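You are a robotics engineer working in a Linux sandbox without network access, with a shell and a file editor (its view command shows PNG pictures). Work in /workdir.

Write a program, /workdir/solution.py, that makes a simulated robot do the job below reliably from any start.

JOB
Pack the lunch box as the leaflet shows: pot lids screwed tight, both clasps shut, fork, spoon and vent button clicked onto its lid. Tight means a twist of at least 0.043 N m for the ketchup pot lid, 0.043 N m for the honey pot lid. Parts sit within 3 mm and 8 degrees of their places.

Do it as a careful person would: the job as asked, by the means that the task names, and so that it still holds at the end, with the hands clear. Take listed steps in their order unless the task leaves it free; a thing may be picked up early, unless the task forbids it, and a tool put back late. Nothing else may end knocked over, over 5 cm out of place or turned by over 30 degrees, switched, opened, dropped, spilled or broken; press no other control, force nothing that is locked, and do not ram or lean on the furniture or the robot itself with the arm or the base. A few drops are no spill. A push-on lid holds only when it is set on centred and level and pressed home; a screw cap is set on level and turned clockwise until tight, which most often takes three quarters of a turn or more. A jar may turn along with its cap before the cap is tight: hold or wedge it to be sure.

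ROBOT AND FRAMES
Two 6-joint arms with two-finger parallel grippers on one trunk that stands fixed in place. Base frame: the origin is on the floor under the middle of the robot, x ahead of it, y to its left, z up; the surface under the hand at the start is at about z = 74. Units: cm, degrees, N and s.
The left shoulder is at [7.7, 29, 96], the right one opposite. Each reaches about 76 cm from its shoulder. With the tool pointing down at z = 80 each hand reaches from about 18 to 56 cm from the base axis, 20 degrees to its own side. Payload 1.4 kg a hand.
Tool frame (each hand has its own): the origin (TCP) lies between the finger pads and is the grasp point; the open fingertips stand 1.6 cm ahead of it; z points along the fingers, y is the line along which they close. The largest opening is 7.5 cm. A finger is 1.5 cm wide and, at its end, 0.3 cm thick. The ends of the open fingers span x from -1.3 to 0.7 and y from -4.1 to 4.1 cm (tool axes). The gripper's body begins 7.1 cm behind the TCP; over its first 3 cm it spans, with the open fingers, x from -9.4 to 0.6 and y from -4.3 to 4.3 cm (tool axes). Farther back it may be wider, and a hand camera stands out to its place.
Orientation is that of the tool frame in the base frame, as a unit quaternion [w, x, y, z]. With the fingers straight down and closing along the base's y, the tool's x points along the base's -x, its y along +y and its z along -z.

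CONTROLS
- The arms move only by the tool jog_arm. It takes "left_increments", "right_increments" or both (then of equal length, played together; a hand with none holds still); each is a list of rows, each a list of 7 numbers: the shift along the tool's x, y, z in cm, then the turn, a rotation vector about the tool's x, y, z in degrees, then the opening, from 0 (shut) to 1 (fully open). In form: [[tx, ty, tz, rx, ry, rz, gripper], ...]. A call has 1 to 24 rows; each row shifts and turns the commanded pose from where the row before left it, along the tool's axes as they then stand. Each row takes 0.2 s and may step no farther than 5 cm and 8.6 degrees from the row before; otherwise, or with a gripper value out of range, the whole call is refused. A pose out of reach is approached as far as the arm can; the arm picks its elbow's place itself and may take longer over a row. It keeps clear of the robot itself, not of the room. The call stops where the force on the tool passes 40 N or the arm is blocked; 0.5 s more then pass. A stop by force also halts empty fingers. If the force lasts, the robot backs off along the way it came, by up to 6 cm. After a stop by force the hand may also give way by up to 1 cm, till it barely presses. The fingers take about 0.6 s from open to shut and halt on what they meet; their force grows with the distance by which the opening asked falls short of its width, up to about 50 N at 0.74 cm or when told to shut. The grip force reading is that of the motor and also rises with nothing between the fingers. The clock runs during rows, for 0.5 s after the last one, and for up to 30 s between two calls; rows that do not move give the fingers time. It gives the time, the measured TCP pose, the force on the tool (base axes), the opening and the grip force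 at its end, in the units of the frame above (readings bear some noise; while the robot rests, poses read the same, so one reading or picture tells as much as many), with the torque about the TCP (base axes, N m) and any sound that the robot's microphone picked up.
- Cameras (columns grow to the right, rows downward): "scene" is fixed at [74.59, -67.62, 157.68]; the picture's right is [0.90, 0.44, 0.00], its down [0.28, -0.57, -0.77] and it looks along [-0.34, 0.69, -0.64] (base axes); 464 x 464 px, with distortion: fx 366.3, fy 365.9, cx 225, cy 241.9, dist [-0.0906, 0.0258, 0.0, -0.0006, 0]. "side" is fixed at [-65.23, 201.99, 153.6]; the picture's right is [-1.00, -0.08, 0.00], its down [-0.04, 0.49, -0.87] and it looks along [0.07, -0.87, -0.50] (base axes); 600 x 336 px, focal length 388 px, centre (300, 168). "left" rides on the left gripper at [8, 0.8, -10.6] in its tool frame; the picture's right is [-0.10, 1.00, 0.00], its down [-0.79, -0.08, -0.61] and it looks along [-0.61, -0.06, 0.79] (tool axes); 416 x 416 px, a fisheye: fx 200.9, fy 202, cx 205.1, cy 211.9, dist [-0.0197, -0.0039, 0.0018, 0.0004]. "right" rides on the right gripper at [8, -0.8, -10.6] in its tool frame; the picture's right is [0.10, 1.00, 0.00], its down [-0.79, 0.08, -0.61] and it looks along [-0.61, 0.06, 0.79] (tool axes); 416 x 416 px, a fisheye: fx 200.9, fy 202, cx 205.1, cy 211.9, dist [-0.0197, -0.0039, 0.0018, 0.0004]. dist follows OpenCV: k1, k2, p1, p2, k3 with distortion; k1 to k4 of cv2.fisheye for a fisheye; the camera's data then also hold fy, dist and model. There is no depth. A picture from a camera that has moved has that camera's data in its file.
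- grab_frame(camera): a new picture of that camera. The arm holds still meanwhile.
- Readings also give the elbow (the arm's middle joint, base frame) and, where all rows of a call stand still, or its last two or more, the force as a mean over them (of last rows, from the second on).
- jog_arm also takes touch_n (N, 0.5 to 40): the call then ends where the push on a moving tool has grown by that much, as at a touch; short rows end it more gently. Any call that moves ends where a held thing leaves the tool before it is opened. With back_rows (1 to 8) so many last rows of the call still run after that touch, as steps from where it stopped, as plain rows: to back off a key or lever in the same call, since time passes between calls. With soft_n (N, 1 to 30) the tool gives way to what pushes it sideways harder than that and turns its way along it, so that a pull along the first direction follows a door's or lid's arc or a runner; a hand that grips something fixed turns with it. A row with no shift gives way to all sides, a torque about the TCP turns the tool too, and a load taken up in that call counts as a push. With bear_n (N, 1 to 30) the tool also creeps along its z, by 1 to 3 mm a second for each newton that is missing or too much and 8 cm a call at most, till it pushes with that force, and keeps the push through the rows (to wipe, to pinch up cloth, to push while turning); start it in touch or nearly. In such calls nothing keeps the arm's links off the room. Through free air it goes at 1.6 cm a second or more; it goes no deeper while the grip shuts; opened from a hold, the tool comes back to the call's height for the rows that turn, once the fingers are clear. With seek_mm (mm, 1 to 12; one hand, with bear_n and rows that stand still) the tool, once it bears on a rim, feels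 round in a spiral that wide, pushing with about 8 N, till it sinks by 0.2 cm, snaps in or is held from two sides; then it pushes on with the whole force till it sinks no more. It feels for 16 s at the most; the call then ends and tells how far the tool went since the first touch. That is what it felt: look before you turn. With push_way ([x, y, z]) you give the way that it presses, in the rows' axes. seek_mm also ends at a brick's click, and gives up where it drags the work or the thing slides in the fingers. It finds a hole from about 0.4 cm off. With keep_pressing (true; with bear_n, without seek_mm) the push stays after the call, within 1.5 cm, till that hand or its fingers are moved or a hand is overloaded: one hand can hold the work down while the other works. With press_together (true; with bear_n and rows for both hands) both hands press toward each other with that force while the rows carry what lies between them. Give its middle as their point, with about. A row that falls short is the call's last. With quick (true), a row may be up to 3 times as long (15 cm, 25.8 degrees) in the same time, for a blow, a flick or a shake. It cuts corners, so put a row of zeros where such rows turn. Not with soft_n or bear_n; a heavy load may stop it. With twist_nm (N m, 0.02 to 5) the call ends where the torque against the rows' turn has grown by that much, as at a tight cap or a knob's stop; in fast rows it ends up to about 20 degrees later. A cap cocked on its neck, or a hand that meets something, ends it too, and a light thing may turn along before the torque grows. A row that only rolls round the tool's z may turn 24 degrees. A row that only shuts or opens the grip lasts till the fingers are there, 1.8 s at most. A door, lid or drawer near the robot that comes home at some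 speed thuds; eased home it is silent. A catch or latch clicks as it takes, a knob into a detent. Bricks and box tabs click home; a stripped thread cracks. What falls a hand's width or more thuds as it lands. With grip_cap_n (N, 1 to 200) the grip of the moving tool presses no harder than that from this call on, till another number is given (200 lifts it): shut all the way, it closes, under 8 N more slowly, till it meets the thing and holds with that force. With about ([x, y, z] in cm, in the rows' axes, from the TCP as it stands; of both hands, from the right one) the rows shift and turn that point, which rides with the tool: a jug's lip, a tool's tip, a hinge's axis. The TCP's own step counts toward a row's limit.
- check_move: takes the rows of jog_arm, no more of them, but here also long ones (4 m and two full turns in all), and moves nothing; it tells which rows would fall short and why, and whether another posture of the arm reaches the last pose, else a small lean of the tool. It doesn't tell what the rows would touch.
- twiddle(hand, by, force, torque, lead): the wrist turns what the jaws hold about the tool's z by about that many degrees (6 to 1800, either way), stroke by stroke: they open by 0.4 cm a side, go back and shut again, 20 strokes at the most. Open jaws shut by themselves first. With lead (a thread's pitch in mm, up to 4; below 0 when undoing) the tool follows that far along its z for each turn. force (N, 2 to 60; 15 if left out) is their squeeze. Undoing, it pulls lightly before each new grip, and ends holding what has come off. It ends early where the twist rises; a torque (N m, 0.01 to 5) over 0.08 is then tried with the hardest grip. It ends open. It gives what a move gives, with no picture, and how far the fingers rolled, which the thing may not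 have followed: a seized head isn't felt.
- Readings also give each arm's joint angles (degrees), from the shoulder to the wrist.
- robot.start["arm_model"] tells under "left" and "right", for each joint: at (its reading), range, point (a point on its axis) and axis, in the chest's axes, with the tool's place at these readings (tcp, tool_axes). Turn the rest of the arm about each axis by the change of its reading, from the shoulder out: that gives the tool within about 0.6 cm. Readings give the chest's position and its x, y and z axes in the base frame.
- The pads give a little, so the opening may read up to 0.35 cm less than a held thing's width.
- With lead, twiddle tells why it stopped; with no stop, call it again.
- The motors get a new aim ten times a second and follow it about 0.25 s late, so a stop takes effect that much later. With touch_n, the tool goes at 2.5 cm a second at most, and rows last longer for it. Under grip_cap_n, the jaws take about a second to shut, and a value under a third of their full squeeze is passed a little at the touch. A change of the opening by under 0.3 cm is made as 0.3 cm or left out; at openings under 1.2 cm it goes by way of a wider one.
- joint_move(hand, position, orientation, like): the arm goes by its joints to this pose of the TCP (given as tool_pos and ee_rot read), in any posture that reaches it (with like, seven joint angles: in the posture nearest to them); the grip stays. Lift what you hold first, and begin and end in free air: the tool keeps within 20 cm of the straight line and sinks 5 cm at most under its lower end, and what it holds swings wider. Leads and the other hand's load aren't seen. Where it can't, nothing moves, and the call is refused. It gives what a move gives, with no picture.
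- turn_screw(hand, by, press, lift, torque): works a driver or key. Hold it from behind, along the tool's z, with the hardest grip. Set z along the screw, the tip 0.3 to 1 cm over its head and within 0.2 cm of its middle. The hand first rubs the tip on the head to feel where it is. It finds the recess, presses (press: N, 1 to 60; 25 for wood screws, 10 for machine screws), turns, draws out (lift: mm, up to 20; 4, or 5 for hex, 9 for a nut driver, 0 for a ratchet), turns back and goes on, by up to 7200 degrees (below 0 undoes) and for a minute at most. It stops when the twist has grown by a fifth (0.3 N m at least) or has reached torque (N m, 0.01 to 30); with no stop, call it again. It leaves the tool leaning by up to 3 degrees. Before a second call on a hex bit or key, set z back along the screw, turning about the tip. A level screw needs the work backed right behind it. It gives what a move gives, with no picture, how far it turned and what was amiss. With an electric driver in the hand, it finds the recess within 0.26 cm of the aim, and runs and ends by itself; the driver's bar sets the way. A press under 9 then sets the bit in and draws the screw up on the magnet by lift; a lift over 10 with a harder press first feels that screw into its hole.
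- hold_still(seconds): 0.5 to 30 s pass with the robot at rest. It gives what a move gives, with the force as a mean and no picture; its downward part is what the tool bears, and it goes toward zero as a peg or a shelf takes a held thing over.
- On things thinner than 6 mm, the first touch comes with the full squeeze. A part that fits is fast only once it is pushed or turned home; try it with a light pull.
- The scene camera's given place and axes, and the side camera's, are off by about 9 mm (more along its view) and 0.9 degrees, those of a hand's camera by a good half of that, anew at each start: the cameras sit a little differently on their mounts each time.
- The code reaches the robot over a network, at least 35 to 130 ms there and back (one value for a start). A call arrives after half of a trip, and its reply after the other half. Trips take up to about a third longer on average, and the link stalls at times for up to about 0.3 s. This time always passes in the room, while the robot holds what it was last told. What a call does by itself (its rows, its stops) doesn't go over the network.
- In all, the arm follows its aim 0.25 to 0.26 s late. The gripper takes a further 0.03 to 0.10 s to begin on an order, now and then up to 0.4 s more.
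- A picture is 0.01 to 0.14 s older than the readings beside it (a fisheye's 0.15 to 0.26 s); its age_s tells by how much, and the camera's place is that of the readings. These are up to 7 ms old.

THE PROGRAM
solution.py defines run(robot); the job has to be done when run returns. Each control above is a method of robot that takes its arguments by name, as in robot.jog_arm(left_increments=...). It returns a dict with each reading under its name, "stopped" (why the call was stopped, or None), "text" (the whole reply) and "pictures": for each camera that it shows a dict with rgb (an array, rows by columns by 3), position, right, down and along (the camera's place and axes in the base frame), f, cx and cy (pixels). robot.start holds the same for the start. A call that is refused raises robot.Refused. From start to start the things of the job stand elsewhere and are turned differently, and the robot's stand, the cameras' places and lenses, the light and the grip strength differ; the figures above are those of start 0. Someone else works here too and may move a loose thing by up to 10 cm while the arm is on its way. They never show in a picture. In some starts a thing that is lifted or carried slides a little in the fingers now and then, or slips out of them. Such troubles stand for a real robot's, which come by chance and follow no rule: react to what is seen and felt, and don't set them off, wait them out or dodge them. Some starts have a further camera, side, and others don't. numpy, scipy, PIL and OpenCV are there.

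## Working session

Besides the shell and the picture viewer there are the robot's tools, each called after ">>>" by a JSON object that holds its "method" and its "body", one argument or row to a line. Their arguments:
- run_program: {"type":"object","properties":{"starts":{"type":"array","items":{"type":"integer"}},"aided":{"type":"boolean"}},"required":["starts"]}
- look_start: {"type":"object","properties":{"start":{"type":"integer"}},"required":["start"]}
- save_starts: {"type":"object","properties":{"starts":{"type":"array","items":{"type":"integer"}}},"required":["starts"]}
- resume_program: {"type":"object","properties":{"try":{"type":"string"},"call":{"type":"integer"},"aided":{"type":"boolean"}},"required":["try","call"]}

Start 0 reads:
clock: 0.0
left_tool_pos: [30.63, 13.0, 100.3]
left_ee_rot: [0.0, 0.002, 1.0, -0.004]
left_wrist_force: [-0.5, 0.7, -0.2]
left_torque: [0.0, 0.02, 0.01]
left_width: 7.49
left_grasp_force: 0.0
left_joint angles: [30.2, 14.2, 0.0, 83.3, 82.2, 89.6, 29.9]
left_elbow: [13.3, 25.69, 121.61]
right_tool_pos: [30.64, -14.04, 97.73]
right_ee_rot: [0.009, -0.002, 1.0, 0.001]
right_wrist_force: [-0.2, -0.9, 0.3]
right_torque: [0.02, -0.02, -0.01]
right_width: 7.49
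right_grasp_force: 0.1
right_joint angles: [29.0, 12.0, 0.0, 91.7, 75.3, 90.4, 28.8]
right_elbow: [12.6, -26.41, 121.8]
chest position: [0.01, -0.01, 96.01]
chest axes: [[1.0, 0.0004, 0.0], [-0.0004, 1.0, 0.0], [0.0, 0.0, 1.0]]
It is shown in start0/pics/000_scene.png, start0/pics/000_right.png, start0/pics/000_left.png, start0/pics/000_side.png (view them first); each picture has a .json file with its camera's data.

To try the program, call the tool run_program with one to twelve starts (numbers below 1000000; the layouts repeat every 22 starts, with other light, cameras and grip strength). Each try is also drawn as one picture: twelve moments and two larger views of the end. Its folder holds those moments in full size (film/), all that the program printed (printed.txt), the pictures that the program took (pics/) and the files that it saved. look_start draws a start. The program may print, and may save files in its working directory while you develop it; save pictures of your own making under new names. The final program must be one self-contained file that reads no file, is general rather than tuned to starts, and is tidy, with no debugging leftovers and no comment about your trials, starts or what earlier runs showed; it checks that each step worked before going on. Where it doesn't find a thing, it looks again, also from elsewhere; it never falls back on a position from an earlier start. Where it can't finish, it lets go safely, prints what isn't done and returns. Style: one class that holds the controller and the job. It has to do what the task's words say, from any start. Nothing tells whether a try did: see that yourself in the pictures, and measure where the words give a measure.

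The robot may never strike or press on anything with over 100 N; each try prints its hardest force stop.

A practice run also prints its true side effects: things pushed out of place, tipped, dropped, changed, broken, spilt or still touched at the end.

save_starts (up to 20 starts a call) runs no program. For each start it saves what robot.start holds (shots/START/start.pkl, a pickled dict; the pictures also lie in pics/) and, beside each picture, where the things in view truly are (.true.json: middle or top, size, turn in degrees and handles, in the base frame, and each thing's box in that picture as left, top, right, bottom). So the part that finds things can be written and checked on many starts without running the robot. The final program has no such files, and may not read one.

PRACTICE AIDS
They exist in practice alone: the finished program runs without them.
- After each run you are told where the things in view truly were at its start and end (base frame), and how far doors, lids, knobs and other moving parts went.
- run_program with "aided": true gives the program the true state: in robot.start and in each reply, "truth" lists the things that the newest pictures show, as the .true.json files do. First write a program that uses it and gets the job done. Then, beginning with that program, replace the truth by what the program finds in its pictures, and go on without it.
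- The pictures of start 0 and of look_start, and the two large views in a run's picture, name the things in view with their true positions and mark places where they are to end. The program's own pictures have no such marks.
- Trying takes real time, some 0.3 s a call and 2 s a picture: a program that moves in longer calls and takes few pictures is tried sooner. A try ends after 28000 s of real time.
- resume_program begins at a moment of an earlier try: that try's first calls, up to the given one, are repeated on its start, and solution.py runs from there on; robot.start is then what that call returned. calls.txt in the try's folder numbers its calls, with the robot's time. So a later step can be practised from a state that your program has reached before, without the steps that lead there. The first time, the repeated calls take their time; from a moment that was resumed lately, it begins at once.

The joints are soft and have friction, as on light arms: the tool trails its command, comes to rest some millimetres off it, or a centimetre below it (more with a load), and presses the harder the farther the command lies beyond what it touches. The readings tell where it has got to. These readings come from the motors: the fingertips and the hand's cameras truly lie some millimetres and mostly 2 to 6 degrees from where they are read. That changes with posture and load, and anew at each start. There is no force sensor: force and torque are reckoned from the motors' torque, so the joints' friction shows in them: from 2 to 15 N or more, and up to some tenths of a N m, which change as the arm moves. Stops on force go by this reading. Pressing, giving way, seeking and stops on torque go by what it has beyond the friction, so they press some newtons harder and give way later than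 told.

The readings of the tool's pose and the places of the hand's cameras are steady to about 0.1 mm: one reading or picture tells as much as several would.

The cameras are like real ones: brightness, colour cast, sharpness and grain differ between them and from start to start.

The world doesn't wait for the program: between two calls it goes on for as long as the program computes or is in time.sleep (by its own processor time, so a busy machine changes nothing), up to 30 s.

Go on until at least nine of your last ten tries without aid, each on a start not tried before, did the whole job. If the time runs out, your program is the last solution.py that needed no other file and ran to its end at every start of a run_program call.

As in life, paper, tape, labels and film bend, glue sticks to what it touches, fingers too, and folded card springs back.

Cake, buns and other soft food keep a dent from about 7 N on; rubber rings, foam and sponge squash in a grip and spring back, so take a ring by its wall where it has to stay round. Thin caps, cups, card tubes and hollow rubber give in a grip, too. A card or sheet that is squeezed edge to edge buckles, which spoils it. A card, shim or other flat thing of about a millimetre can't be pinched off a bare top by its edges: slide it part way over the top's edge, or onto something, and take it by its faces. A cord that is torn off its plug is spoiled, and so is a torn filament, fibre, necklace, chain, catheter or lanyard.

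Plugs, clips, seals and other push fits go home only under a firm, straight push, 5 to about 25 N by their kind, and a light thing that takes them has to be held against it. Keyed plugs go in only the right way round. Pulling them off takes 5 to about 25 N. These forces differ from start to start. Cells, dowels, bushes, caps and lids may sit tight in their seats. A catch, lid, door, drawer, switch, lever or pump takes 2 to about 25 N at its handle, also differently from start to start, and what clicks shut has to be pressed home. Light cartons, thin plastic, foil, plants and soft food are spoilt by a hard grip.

```bash
cd /workdir; ls -laR . | head -50; cat start0/pics/*.json; nproc; free -g; python3 -c "import cv2, scipy, numpy; print(cv2.__version__, scipy.__version__, numpy.__version__)"; pip list 2>/dev/null
```

```text
.:
total 16
drwxr-xr-x  4 agent agent 4096 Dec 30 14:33 .
drwxr-xr-x 22 root  root  4096 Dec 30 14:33 ..
drwxr-xr-x  2 agent agent 4096 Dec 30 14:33 pics
drwxr-xr-x  3 agent agent 4096 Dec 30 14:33 start0

./pics:
total 8
drwxr-xr-x 2 agent agent 4096 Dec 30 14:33 .
drwxr-xr-x 4 agent agent 4096 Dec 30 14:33 ..

./start0:
total 12
drwxr-xr-x 3 agent agent 4096 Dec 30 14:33 .
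drwxr-xr-x 4 agent agent 4096 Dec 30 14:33 ..
drwxr-xr-x 2 agent agent 4096 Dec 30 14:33 pics

./start0/pics:
total 1252
drwxr-xr-x 2 agent agent   4096 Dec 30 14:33 .
drwxr-xr-x 3 agent agent   4096 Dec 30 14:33 ..
-rw-r--r-- 1 agent agent    275 Jan  1  1970 000_left.json
-rw-r--r-- 1 agent agent 238501 Jan  1  1970 000_left.png
-rw-r--r-- 1 agent agent    274 Jan  1  1970 000_right.json
-rw-r--r-- 1 agent agent 298607 Jan  1  1970 000_right.png
-rw-r--r-- 1 agent agent    272 Jan  1  1970 000_scene.json
-rw-r--r-- 1 agent agent 351447 Jan  1  1970 000_scene.png
-rw-r--r-- 1 agent agent    195 Jan  1  1970 000_side.json
-rw-r--r-- 1 agent agent 361936 Jan  1  1970 000_side.png
{"position": [22.72, 13.84, 110.87], "right": [0.1021, 0.9948, -0.0086], "down": [0.7863, -0.0753, 0.6132], "along": [0.6094, -0.0694, -0.7899], "f": 200.9, "cx": 205.1, "cy": 211.9, "fy": 202.0, "dist": [-0.0197, -0.0039, 0.0018, 0.0004], "model": "fisheye", "age_s": 0.222}{"position": [22.59, -15.02, 108.2], "right": [-0.1005, 0.9949, -0.0003], "down": [0.7751, 0.0784, 0.6269], "along": [0.6237, 0.0628, -0.7791], "f": 200.9, "cx": 205.1, "cy": 211.9, "fy": 202.0, "dist": [-0.0197, -0.0039, 0.0018, 0.0004], "model": "fisheye", "age_s": 0.179}{"position": [74.59, -67.62, 157.68], "right": [0.8964, 0.4432, 0.0], "down": [0.2819, -0.5703, -0.7716], "along": [-0.3419, 0.6917, -0.6361], "f": 366.3, "cx": 225.0, "cy": 241.9, "fy": 365.9, "dist": [-0.0906, 0.0258, 0.0, -0.0006, 0], "model": "radial", "age_s": 0.087}{"position": [-65.23, 201.99, 153.6], "right": [-0.997, -0.0771, 0.0], "down": [-0.0382, 0.4937, -0.8688], "along": [0.067, -0.8662, -0.4951], "f": 388.5, "cx": 300.0, "cy": 168.0, "age_s": 0.11}2
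               total        used        free      shared  buff/cache   available
Mem:               3           0           3           0           0           3
Swap:              0           0           0
4.12.0 1.16.1 2.3.5
```

View /workdir/start0/pics/000_scene.png

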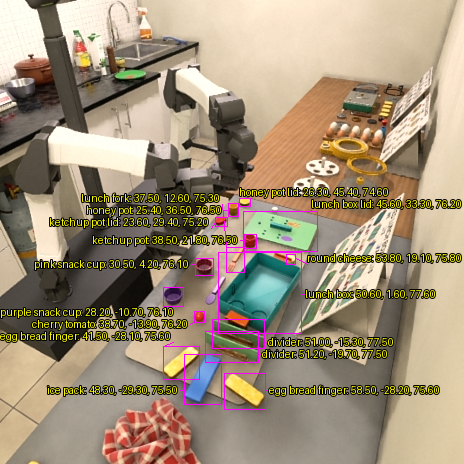

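View /workdir/start0/pics/000_right.png

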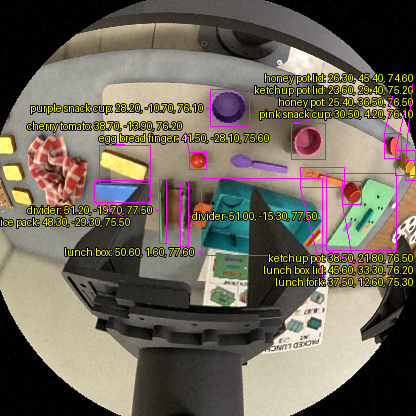

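View /workdir/start0/pics/000_left.png

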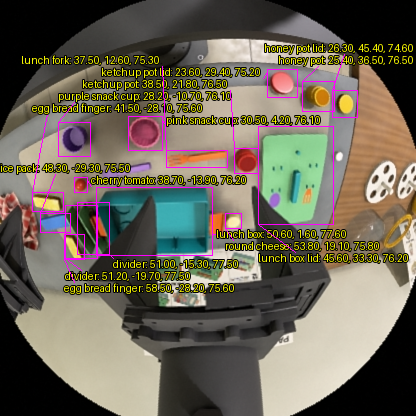

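View /workdir/start0/pics/000_side.png

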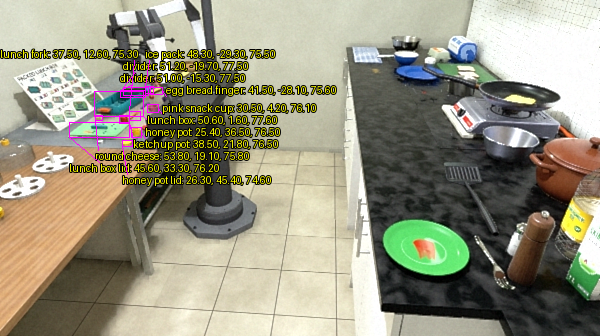

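>>> {"method": "save_starts", "body": {
  "starts": [0,1,2,3,4,5,6,7,8,9,10,11,12,13,14,15,16,17,18,19]
}}

```text
shots/0: start.pkl, pics/000_scene.true.json, pics/000_right.true.json, pics/000_left.true.json, pics/000_side.true.json
shots/1: start.pkl, pics/000_scene.true.json, pics/000_right.true.json, pics/000_left.true.json, pics/000_side.true.json
shots/2: start.pkl, pics/000_scene.true.json, pics/000_right.true.json, pics/000_left.true.json, pics/000_side.true.json
shots/3: start.pkl, pics/000_scene.true.json, pics/000_right.true.json, pics/000_left.true.json, pics/000_side.true.json
shots/4: start.pkl, pics/000_scene.true.json, pics/000_right.true.json, pics/000_left.true.json, pics/000_side.true.json
shots/5: start.pkl, pics/000_scene.true.json, pics/000_right.true.json, pics/000_left.true.json, pics/000_side.true.json
shots/6: start.pkl, pics/000_scene.true.json, pics/000_right.true.json, pics/000_left.true.json, pics/000_side.true.json
shots/7: start.pkl, pics/000_scene.true.json, pics/000_right.true.json, pics/000_left.true.json, pics/000_side.true.json
shots/8: start.pkl, pics/000_scene.true.json, pics/000_right.true.json, pics/000_left.true.json, pics/000_side.true.json
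shots/9: start.pkl, pics/000_scene.true.json, pics/000_right.true.json, pics/000_left.true.json, pics/000_side.true.json
shots/10: start.pkl, pics/000_scene.true.json, pics/000_right.true.json, pics/000_left.true.json, pics/000_side.true.json
shots/11: start.pkl, pics/000_scene.true.json, pics/000_right.true.json, pics/000_left.true.json, pics/000_side.true.json
shots/12: start.pkl, pics/000_scene.true.json, pics/000_right.true.json, pics/000_left.true.json, pics/000_side.true.json
shots/13: start.pkl, pics/000_scene.true.json, pics/000_right.true.json, pics/000_left.true.json, pics/000_side.true.json
shots/14: start.pkl, pics/000_scene.true.json, pics/000_right.true.json, pics/000_left.true.json, pics/000_side.true.json
shots/15: start.pkl, pics/000_scene.true.json, pics/000_right.true.json, pics/000_left.true.json, pics/000_side.true.json
shots/16: start.pkl, pics/000_scene.true.json, pics/000_right.true.json, pics/000_left.true.json, pics/000_side.true.json
shots/17: start.pkl, pics/000_scene.true.json, pics/000_right.true.json, pics/000_left.true.json, pics/000_side.true.json
shots/18: start.pkl, pics/000_scene.true.json, pics/000_right.true.json, pics/000_left.true.json, pics/000_side.true.json
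shots/19: start.pkl, pics/000_scene.true.json, pics/000_right.true.json, pics/000_left.true.json, pics/000_side.true.json
```

```bash
cd /workdir; ls -R shots/0; python3 -c "
import json
for c in ['scene','right','left']:
    d=json.load(open(f'shots/0/pics/000_{c}.true.json'))
    print(c, type(d))
    for k in (d if isinstance(d,list) else d.items()): print(k)
"; python3 -c "
import pickle
s=pickle.load(open('shots/0/start.pkl','rb'))
for k,v in s.items():
    if k!='pictures': print(k,':',v)
    else:
        for c,p in v.items(): print(c,{a:(b.shape if a=='rgb' else b) for a,b in p.items()})
"
```

```text
shots/0:
pics
start.pkl

shots/0/pics:
000_left.json
000_left.png
000_left.true.json
000_right.json
000_right.png
000_right.true.json
000_scene.json
000_scene.png
000_scene.true.json
000_side.json
000_side.png
000_side.true.json
scene <class 'dict'>
('time_s', 0.0)
('things', [{'name': 'lunch box', 'centre': [50.6, 1.6, 77.6], 'size': [23.5, 15.0, 5.6], 'yaw': -96.0, 'tilt': 0, 'foot_top_z': [74.8, 80.4], 'box': [218, 252, 301, 333]}, {'name': 'divider', 'centre': [51.0, -15.3, 77.5], 'size': [0.4, 14.2, 4.5], 'yaw': -88.0, 'tilt': 0, 'foot_top_z': [75.3, 79.8], 'box': [212, 319, 264, 348]}, {'name': 'divider', 'centre': [51.2, -19.7, 77.5], 'size': [0.4, 14.2, 4.5], 'yaw': -88.0, 'tilt': 0, 'foot_top_z': [75.3, 79.8], 'box': [205, 331, 258, 362]}, {'name': 'ice pack', 'centre': [48.3, -29.3, 75.5], 'size': [4.2, 12.5, 1.4], 'yaw': -177.0, 'tilt': 0, 'foot_top_z': [74.8, 76.2], 'box': [184, 354, 221, 404]}, {'name': 'egg bread finger', 'centre': [58.5, -28.2, 75.6], 'size': [3.5, 9.7, 1.6], 'yaw': -102.0, 'tilt': 0, 'foot_top_z': [74.8, 76.4], 'box': [224, 373, 265, 409]}, {'name': 'egg bread finger', 'centre': [41.5, -28.1, 75.6], 'size': [3.5, 9.7, 1.6], 'yaw':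 163.0, 'tilt': 0, 'foot_top_z': [74.8, 76.4], 'box': [163, 346, 199, 379]}, {'name': 'pink snack cup', 'centre': [30.5, 4.2, 76.1], 'size': [5.6, 5.6, 2.6], 'yaw': -113.0, 'tilt': 0, 'foot_top_z': [74.8, 77.4], 'box': [195, 258, 213, 275]}, {'name': 'purple snack cup', 'centre': [28.2, -10.7, 76.1], 'size': [5.6, 5.6, 2.6], 'yaw': 140.0, 'tilt': 0, 'foot_top_z': [74.8, 77.4], 'box': [163, 287, 183, 306]}, {'name': 'cherry tomato', 'centre': [38.7, -13.9, 76.2], 'size': [3.0, 3.0, 2.8], 'yaw': -88.0, 'tilt': 0, 'foot_top_z': [74.8, 77.6], 'box': [194, 311, 204, 322]}, {'name': 'round cheese', 'centre': [53.8, 19.1, 75.8], 'size': [3.4, 3.4, 2.0], 'yaw': -90.0, 'tilt': 0, 'foot_top_z': [74.8, 76.8], 'box': [286, 254, 295, 264]}, {'name': 'ketchup pot', 'centre': [38.5, 21.8, 76.5], 'size': [4.1, 4.1, 3.4], 'yaw': 92.0, 'tilt': 0, 'foot_top_z': [74.8, 78.2], 'box': [244, 234, 256, 248]}, {'name': 'honey pot', 'centre': [25.4, 36.5, 76.5], 'size': [4.1, 4.1, 3.4], 'yaw': 170.0, 'tilt': 0, 'foot_top_z': [74.8, 78.2], 'box': [228, 203, 238, 216]}, {'name': 'lunch box lid', 'centre': [45.6, 33.3, 76.2], 'size': [23.7, 15.2, 2.8], 'yaw': 2.0, 'tilt': 0, 'foot_top_z': [74.8, 77.6], 'box': [243, 211, 317, 251]}, {'name': 'ketchup pot lid', 'centre': [23.6, 29.4, 75.2], 'size': [4.3, 4.3, 1.2], 'yaw': -61.0, 'tilt': 18, 'foot_top_z': [73.7, 76.7], 'box': [215, 217, 227, 226]}, {'name': 'honey pot lid', 'centre': [26.3, 45.4, 74.6], 'size': [4.3, 4.3, 1.2], 'yaw': 23.0, 'tilt': 0, 'foot_top_z': [74.0, 75.2], 'box': [239, 198, 250, 206]}, {'name': 'lunch fork', 'centre': [37.5, 12.6, 75.3], 'size': [11.4, 2.1, 1.1], 'yaw': -88.0, 'tilt': 0, 'foot_top_z': [74.8, 75.9], 'box': [226, 247, 244, 272]}])
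right <class 'dict'>
('time_s', 0.0)
('things', [{'name': 'lunch box', 'centre': [50.6, 1.6, 77.6], 'size': [23.5, 15.0, 5.6], 'yaw': -96.0, 'tilt': 0, 'foot_top_z': [74.8, 80.4], 'box': [201, 178, 322, 255]}, {'name': 'divider', 'centre': [51.0, -15.3, 77.5], 'size': [0.4, 14.2, 4.5], 'yaw': -88.0, 'tilt': 0, 'foot_top_z': [75.3, 79.8], 'box': [180, 181, 188, 246]}, {'name': 'divider', 'centre': [51.2, -19.7, 77.5], 'size': [0.4, 14.2, 4.5], 'yaw': -88.0, 'tilt': 0, 'foot_top_z': [75.3, 79.8], 'box': [159, 179, 166, 243]}, {'name': 'ice pack', 'centre': [48.3, -29.3, 75.5], 'size': [4.2, 12.5, 1.4], 'yaw': -177.0, 'tilt': 0, 'foot_top_z': [74.8, 76.2], 'box': [94, 180, 150, 202]}, {'name': 'egg bread finger', 'centre': [58.5, -28.2, 75.6], 'size': [3.5, 9.7, 1.6], 'yaw': -102.0, 'tilt': 0, 'foot_top_z': [74.8, 76.4]}, {'name': 'egg bread finger', 'centre': [41.5, -28.1, 75.6], 'size': [3.5, 9.7, 1.6], 'yaw': 163.0, 'tilt': 0, 'foot_top_z': [74.8, 76.4], 'box': [99, 145, 150, 183]}, {'name': 'pink snack cup', 'centre': [30.5, 4.2, 76.1], 'size': [5.6, 5.6, 2.6], 'yaw': -113.0, 'tilt': 0, 'foot_top_z': [74.8, 77.4], 'box': [291, 123, 325, 159]}, {'name': 'purple snack cup', 'centre': [28.2, -10.7, 76.1], 'size': [5.6, 5.6, 2.6], 'yaw': 140.0, 'tilt': 0, 'foot_top_z': [74.8, 77.4], 'box': [210, 89, 249, 126]}, {'name': 'cherry tomato', 'centre': [38.7, -13.9, 76.2], 'size': [3.0, 3.0, 2.8], 'yaw': -88.0, 'tilt': 0, 'foot_top_z': [74.8, 77.6], 'box': [189, 152, 206, 169]}, {'name': 'round cheese', 'centre': [53.8, 19.1, 75.8], 'size': [3.4, 3.4, 2.0], 'yaw': -90.0, 'tilt': 0, 'foot_top_z': [74.8, 76.8]}, {'name': 'ketchup pot', 'centre': [38.5, 21.8, 76.5], 'size': [4.1, 4.1, 3.4], 'yaw': 92.0, 'tilt': 0, 'foot_top_z': [74.8, 78.2], 'box': [342, 181, 361, 204]}, {'name': 'honey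 pot', 'centre': [25.4, 36.5, 76.5], 'size': [4.1, 4.1, 3.4], 'yaw': 170.0, 'tilt': 0, 'foot_top_z': [74.8, 78.2], 'box': [395, 150, 415, 175]}, {'name': 'lunch box lid', 'centre': [45.6, 33.3, 76.2], 'size': [23.7, 15.2, 2.8], 'yaw': 2.0, 'tilt': 0, 'foot_top_z': [74.8, 77.6], 'box': [326, 173, 396, 250]}, {'name': 'ketchup pot lid', 'centre': [23.6, 29.4, 75.2], 'size': [4.3, 4.3, 1.2], 'yaw': -61.0, 'tilt': 18, 'foot_top_z': [73.7, 76.7], 'box': [384, 133, 401, 158]}, {'name': 'honey pot lid', 'centre': [26.3, 45.4, 74.6], 'size': [4.3, 4.3, 1.2], 'yaw': 23.0, 'tilt': 0, 'foot_top_z': [74.0, 75.2], 'box': [405, 160, 419, 180]}, {'name': 'lunch fork', 'centre': [37.5, 12.6, 75.3], 'size': [11.4, 2.1, 1.1], 'yaw': -88.0, 'tilt': 0, 'foot_top_z': [74.8, 75.9], 'box': [300, 167, 344, 187]}])
left <class 'dict'>
('time_s', 0.0)
('things', [{'name': 'lunch box', 'centre': [50.6, 1.6, 77.6], 'size': [23.5, 15.0, 5.6], 'yaw': -96.0, 'tilt': 0, 'foot_top_z': [74.8, 80.4], 'box': [96, 187, 212, 255]}, {'name': 'divider', 'centre': [51.0, -15.3, 77.5], 'size': [0.4, 14.2, 4.5], 'yaw': -88.0, 'tilt': 0, 'foot_top_z': [75.3, 79.8], 'box': [77, 202, 109, 254]}, {'name': 'divider', 'centre': [51.2, -19.7, 77.5], 'size': [0.4, 14.2, 4.5], 'yaw': -88.0, 'tilt': 0, 'foot_top_z': [75.3, 79.8], 'box': [65, 205, 97, 258]}, {'name': 'ice pack', 'centre': [48.3, -29.3, 75.5], 'size': [4.2, 12.5, 1.4], 'yaw': -177.0, 'tilt': 0, 'foot_top_z': [74.8, 76.2], 'box': [40, 213, 70, 232]}, {'name': 'egg bread finger', 'centre': [58.5, -28.2, 75.6], 'size': [3.5, 9.7, 1.6], 'yaw': -102.0, 'tilt': 0, 'foot_top_z': [74.8, 76.4], 'box': [64, 234, 84, 259]}, {'name': 'egg bread finger', 'centre': [41.5, -28.1, 75.6], 'size': [3.5, 9.7, 1.6], 'yaw': 163.0, 'tilt': 0, 'foot_top_z': [74.8, 76.4], 'box': [32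, 192, 63, 211]}, {'name': 'pink snack cup', 'centre': [30.5, 4.2, 76.1], 'size': [5.6, 5.6, 2.6], 'yaw': -113.0, 'tilt': 0, 'foot_top_z': [74.8, 77.4], 'box': [128, 116, 162, 150]}, {'name': 'purple snack cup', 'centre': [28.2, -10.7, 76.1], 'size': [5.6, 5.6, 2.6], 'yaw': 140.0, 'tilt': 0, 'foot_top_z': [74.8, 77.4], 'box': [58, 122, 90, 156]}, {'name': 'cherry tomato', 'centre': [38.7, -13.9, 76.2], 'size': [3.0, 3.0, 2.8], 'yaw': -88.0, 'tilt': 0, 'foot_top_z': [74.8, 77.6], 'box': [74, 177, 87, 192]}, {'name': 'round cheese', 'centre': [53.8, 19.1, 75.8], 'size': [3.4, 3.4, 2.0], 'yaw': -90.0, 'tilt': 0, 'foot_top_z': [74.8, 76.8], 'box': [225, 213, 241, 228]}, {'name': 'ketchup pot', 'centre': [38.5, 21.8, 76.5], 'size': [4.1, 4.1, 3.4], 'yaw': 92.0, 'tilt': 0, 'foot_top_z': [74.8, 78.2], 'box': [234, 148, 258, 173]}, {'name': 'honey pot', 'centre': [25.4, 36.5, 76.5], 'size': [4.1, 4.1, 3.4], 'yaw': 170.0, 'tilt': 0, 'foot_top_z': [74.8, 78.2], 'box': [302, 81, 334, 111]}, {'name': 'lunch box lid', 'centre': [45.6, 33.3, 76.2], 'size': [23.7, 15.2, 2.8], 'yaw': 2.0, 'tilt': 0, 'foot_top_z': [74.8, 77.6], 'box': [258, 126, 333, 224]}, {'name': 'ketchup pot lid', 'centre': [23.6, 29.4, 75.2], 'size': [4.3, 4.3, 1.2], 'yaw': -61.0, 'tilt': 18, 'foot_top_z': [73.7, 76.7], 'box': [267, 69, 297, 97]}, {'name': 'honey pot lid', 'centre': [26.3, 45.4, 74.6], 'size': [4.3, 4.3, 1.2], 'yaw': 23.0, 'tilt': 0, 'foot_top_z': [74.0, 75.2], 'box': [332, 90, 357, 117]}, {'name': 'lunch fork', 'centre': [37.5, 12.6, 75.3], 'size': [11.4, 2.1, 1.1], 'yaw': -88.0, 'tilt': 0, 'foot_top_z': [74.8, 75.9], 'box': [166, 150, 227, 167]}])
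stopped : None
text : clock: 0.0
left_tool_pos: [30.63, 13.0, 100.3]
left_ee_rot: [0.0, 0.002, 1.0, -0.004]
left_wrist_force: [-0.5, 0.7, -0.2]
left_torque: [0.0, 0.02, 0.01]
left_width: 7.49
left_grasp_force: 0.0
left_joint angles: [30.2, 14.2, 0.0, 83.3, 82.2, 89.6, 29.9]
left_elbow: [13.3, 25.69, 121.61]
right_tool_pos: [30.64, -14.04, 97.73]
right_ee_rot: [0.009, -0.002, 1.0, 0.001]
right_wrist_force: [-0.2, -0.9, 0.3]
right_torque: [0.02, -0.02, -0.01]
right_width: 7.49
right_grasp_force: 0.1
right_joint angles: [29.0, 12.0, 0.0, 91.7, 75.3, 90.4, 28.8]
right_elbow: [12.6, -26.41, 121.8]
chest position: [0.01, -0.01, 96.01]
chest axes: [[1.0, 0.0004, 0.0], [-0.0004, 1.0, 0.0], [0.0, 0.0, 1.0]]
clock : 0.0
left_tool_pos : [30.63, 13.0, 100.3]
left_ee_rot : [0.0, 0.002, 1.0, -0.004]
left_wrist_force : [-0.5, 0.7, -0.2]
left_torque : [0.0, 0.02, 0.01]
left_width : 7.49
left_grasp_force : 0.0
left_joint angles : [30.2, 14.2, 0.0, 83.3, 82.2, 89.6, 29.9]
left_elbow : [13.3, 25.69, 121.61]
right_tool_pos : [30.64, -14.04, 97.73]
right_ee_rot : [0.009, -0.002, 1.0, 0.001]
right_wrist_force : [-0.2, -0.9, 0.3]
right_torque : [0.02, -0.02, -0.01]
right_width : 7.49
right_grasp_force : 0.1
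right_joint angles : [29.0, 12.0, 0.0, 91.7, 75.3, 90.4, 28.8]
right_elbow : [12.6, -26.41, 121.8]
chest position : [0.01, -0.01, 96.01]
chest axes : [[1.0, 0.0004, 0.0], [-0.0004, 1.0, 0.0], [0.0, 0.0, 1.0]]
scene {'position': array([ 74.59, -67.62, 157.68]), 'right': array([0.8964, 0.4432, 0.    ]), 'down': array([ 0.2819, -0.5703, -0.7716]), 'along': array([-0.3419,  0.6917, -0.6361]), 'f': 366.3, 'cx': 225.0, 'cy': 241.9, 'fy': 365.9, 'dist': array([-0.0906,  0.0258,  0.    , -0.0006,  0.    ]), 'model': 'radial', 'age_s': 0.087, 'rgb': (464, 464, 3)}
right {'position': array([ 22.59, -15.02, 108.2 ]), 'right': array([-1.005e-01,  9.949e-01, -3.000e-04]), 'down': array([0.7751, 0.0784, 0.6269]), 'along': array([ 0.6237,  0.0628, -0.7791]), 'f': 200.9, 'cx': 205.1, 'cy': 211.9, 'fy': 202.0, 'dist': array([-0.0197, -0.0039,  0.0018,  0.0004]), 'model': 'fisheye', 'age_s': 0.179, 'rgb': (416, 416, 3)}
left {'position': array([ 22.72,  13.84, 110.87]), 'right': array([ 0.1021,  0.9948, -0.0086]), 'down': array([ 0.7863, -0.0753,  0.6132]), 'along': array([ 0.6094, -0.0694, -0.7899]), 'f': 200.9, 'cx': 205.1, 'cy': 211.9, 'fy': 202.0, 'dist': array([-0.0197, -0.0039,  0.0018,  0.0004]), 'model': 'fisheye', 'age_s': 0.222, 'rgb': (416, 416, 3)}
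side {'position': array([-65.23, 201.99, 153.6 ]), 'right': array([-0.997 , -0.0771,  0.    ]), 'down': array([-0.0382,  0.4937, -0.8688]), 'along': array([ 0.067 , -0.8662, -0.4951]), 'f': 388.5, 'cx': 300.0, 'cy': 168.0, 'age_s': 0.11, 'rgb': (336, 600, 3)}
arm_model : {'left': {'at': [30.2, 14.23, 0.0, 83.29, 82.24, 89.59, 29.94], 'range': [[-148.0, 173.0], [-88.0, 118.0], [0.0, 0.0], [2.0, 175.0], [-88.0, 88.0], [2.0, 178.0], [-118.0, 118.0]], 'point': [[6.0, 30.0, -4.09], [7.73, 28.99, 0.0], [7.73, 28.99, 0.0], [13.34, 25.73, 25.59], [35.01, 13.11, 28.33], [38.45, 11.11, 20.95], [35.03, 13.07, 17.4]], 'axis': [[0.0, 0.0, -1.0], [0.5031, 0.8643, 0.0], [0.0, 0.0, 0.0], [0.5031, 0.8643, 0.0], [0.5031, 0.8643, 0.0], [0.8642, -0.5031, 0.004], [0.0001, 0.0082, 1.0]], 'slides': [False, False, False, False, False, False, False], 'tcp': [30.63, 12.98, 4.3], 'tool_axes': [[-1.0, 0.0046, 0.0001], [0.0046, 1.0, -0.0082], [-0.0001, -0.0082, -1.0]]}, 'right': {'at': [28.97, 12.02, 0.0, 91.71, 75.29, 90.39, 28.81], 'range': [[-148.0, 173.0], [-88.0, 118.0], [0.0, 0.0], [2.0, 175.0], [-88.0, 88.0], [2.0, 178.0], [-118.0, 118.0]], 'point': [[6.0, -30.0, -4.09], [7.75, -29.03, 0.0], [7.75, -29.03, 0.0], [12.56, -26.37, 25.82], [34.63, -14.15, 25.83], [38.19, -12.17, 18.5], [34.8, -14.08, 14.9]], 'axis': [[0.0, 0.0, 1.0], [-0.4844, 0.8748, 0.0], [0.0, 0.0, 0.0], [-0.4844, 0.8748, 0.0], [-0.4844, 0.8748, 0.0], [-0.8747, -0.4843, -0.0169], [0.0181, 0.0022, -0.9998]], 'slides': [False, False, False, False, False, False, False], 'tcp': [30.64, -14.06, 1.73], 'tool_axes': [[-0.9998, -0.0028, -0.0181], [-0.0029, 1.0, 0.0022], [0.0181, 0.0022, -0.9998]]}}
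```

```bash
cd /workdir; mkdir -p v; python3 -c "
import cv2, numpy as np
im=cv2.imread('shots/0/pics/000_scene.png')
c=im[170:430,140:420]
cv2.imwrite('v/a.png',cv2.resize(c,None,fx=4,fy=4,interpolation=cv2.INTER_CUBIC))
im=cv2.imread('shots/0/pics/000_right.png')
cv2.imwrite('v/b.png',cv2.resize(im,None,fx=3,fy=3,interpolation=cv2.INTER_CUBIC))
im=cv2.imread('shots/0/pics/000_left.png')
cv2.imwrite('v/c.png',cv2.resize(im,None,fx=3,fy=3,interpolation=cv2.INTER_CUBIC))
ims=[cv2.imread(f'shots/{i}/pics/000_scene.png') for i in range(20)]
g=np.vstack([np.hstack(ims[r*4:r*4+4]) for r in range(3)])
cv2.imwrite('v/d.png',g)
g=np.vstack([np.hstack(ims[12+r*4:12+r*4+4]) for r in range(2)])
cv2.imwrite('v/e.png',g)
"
```

```text
(no output)
```

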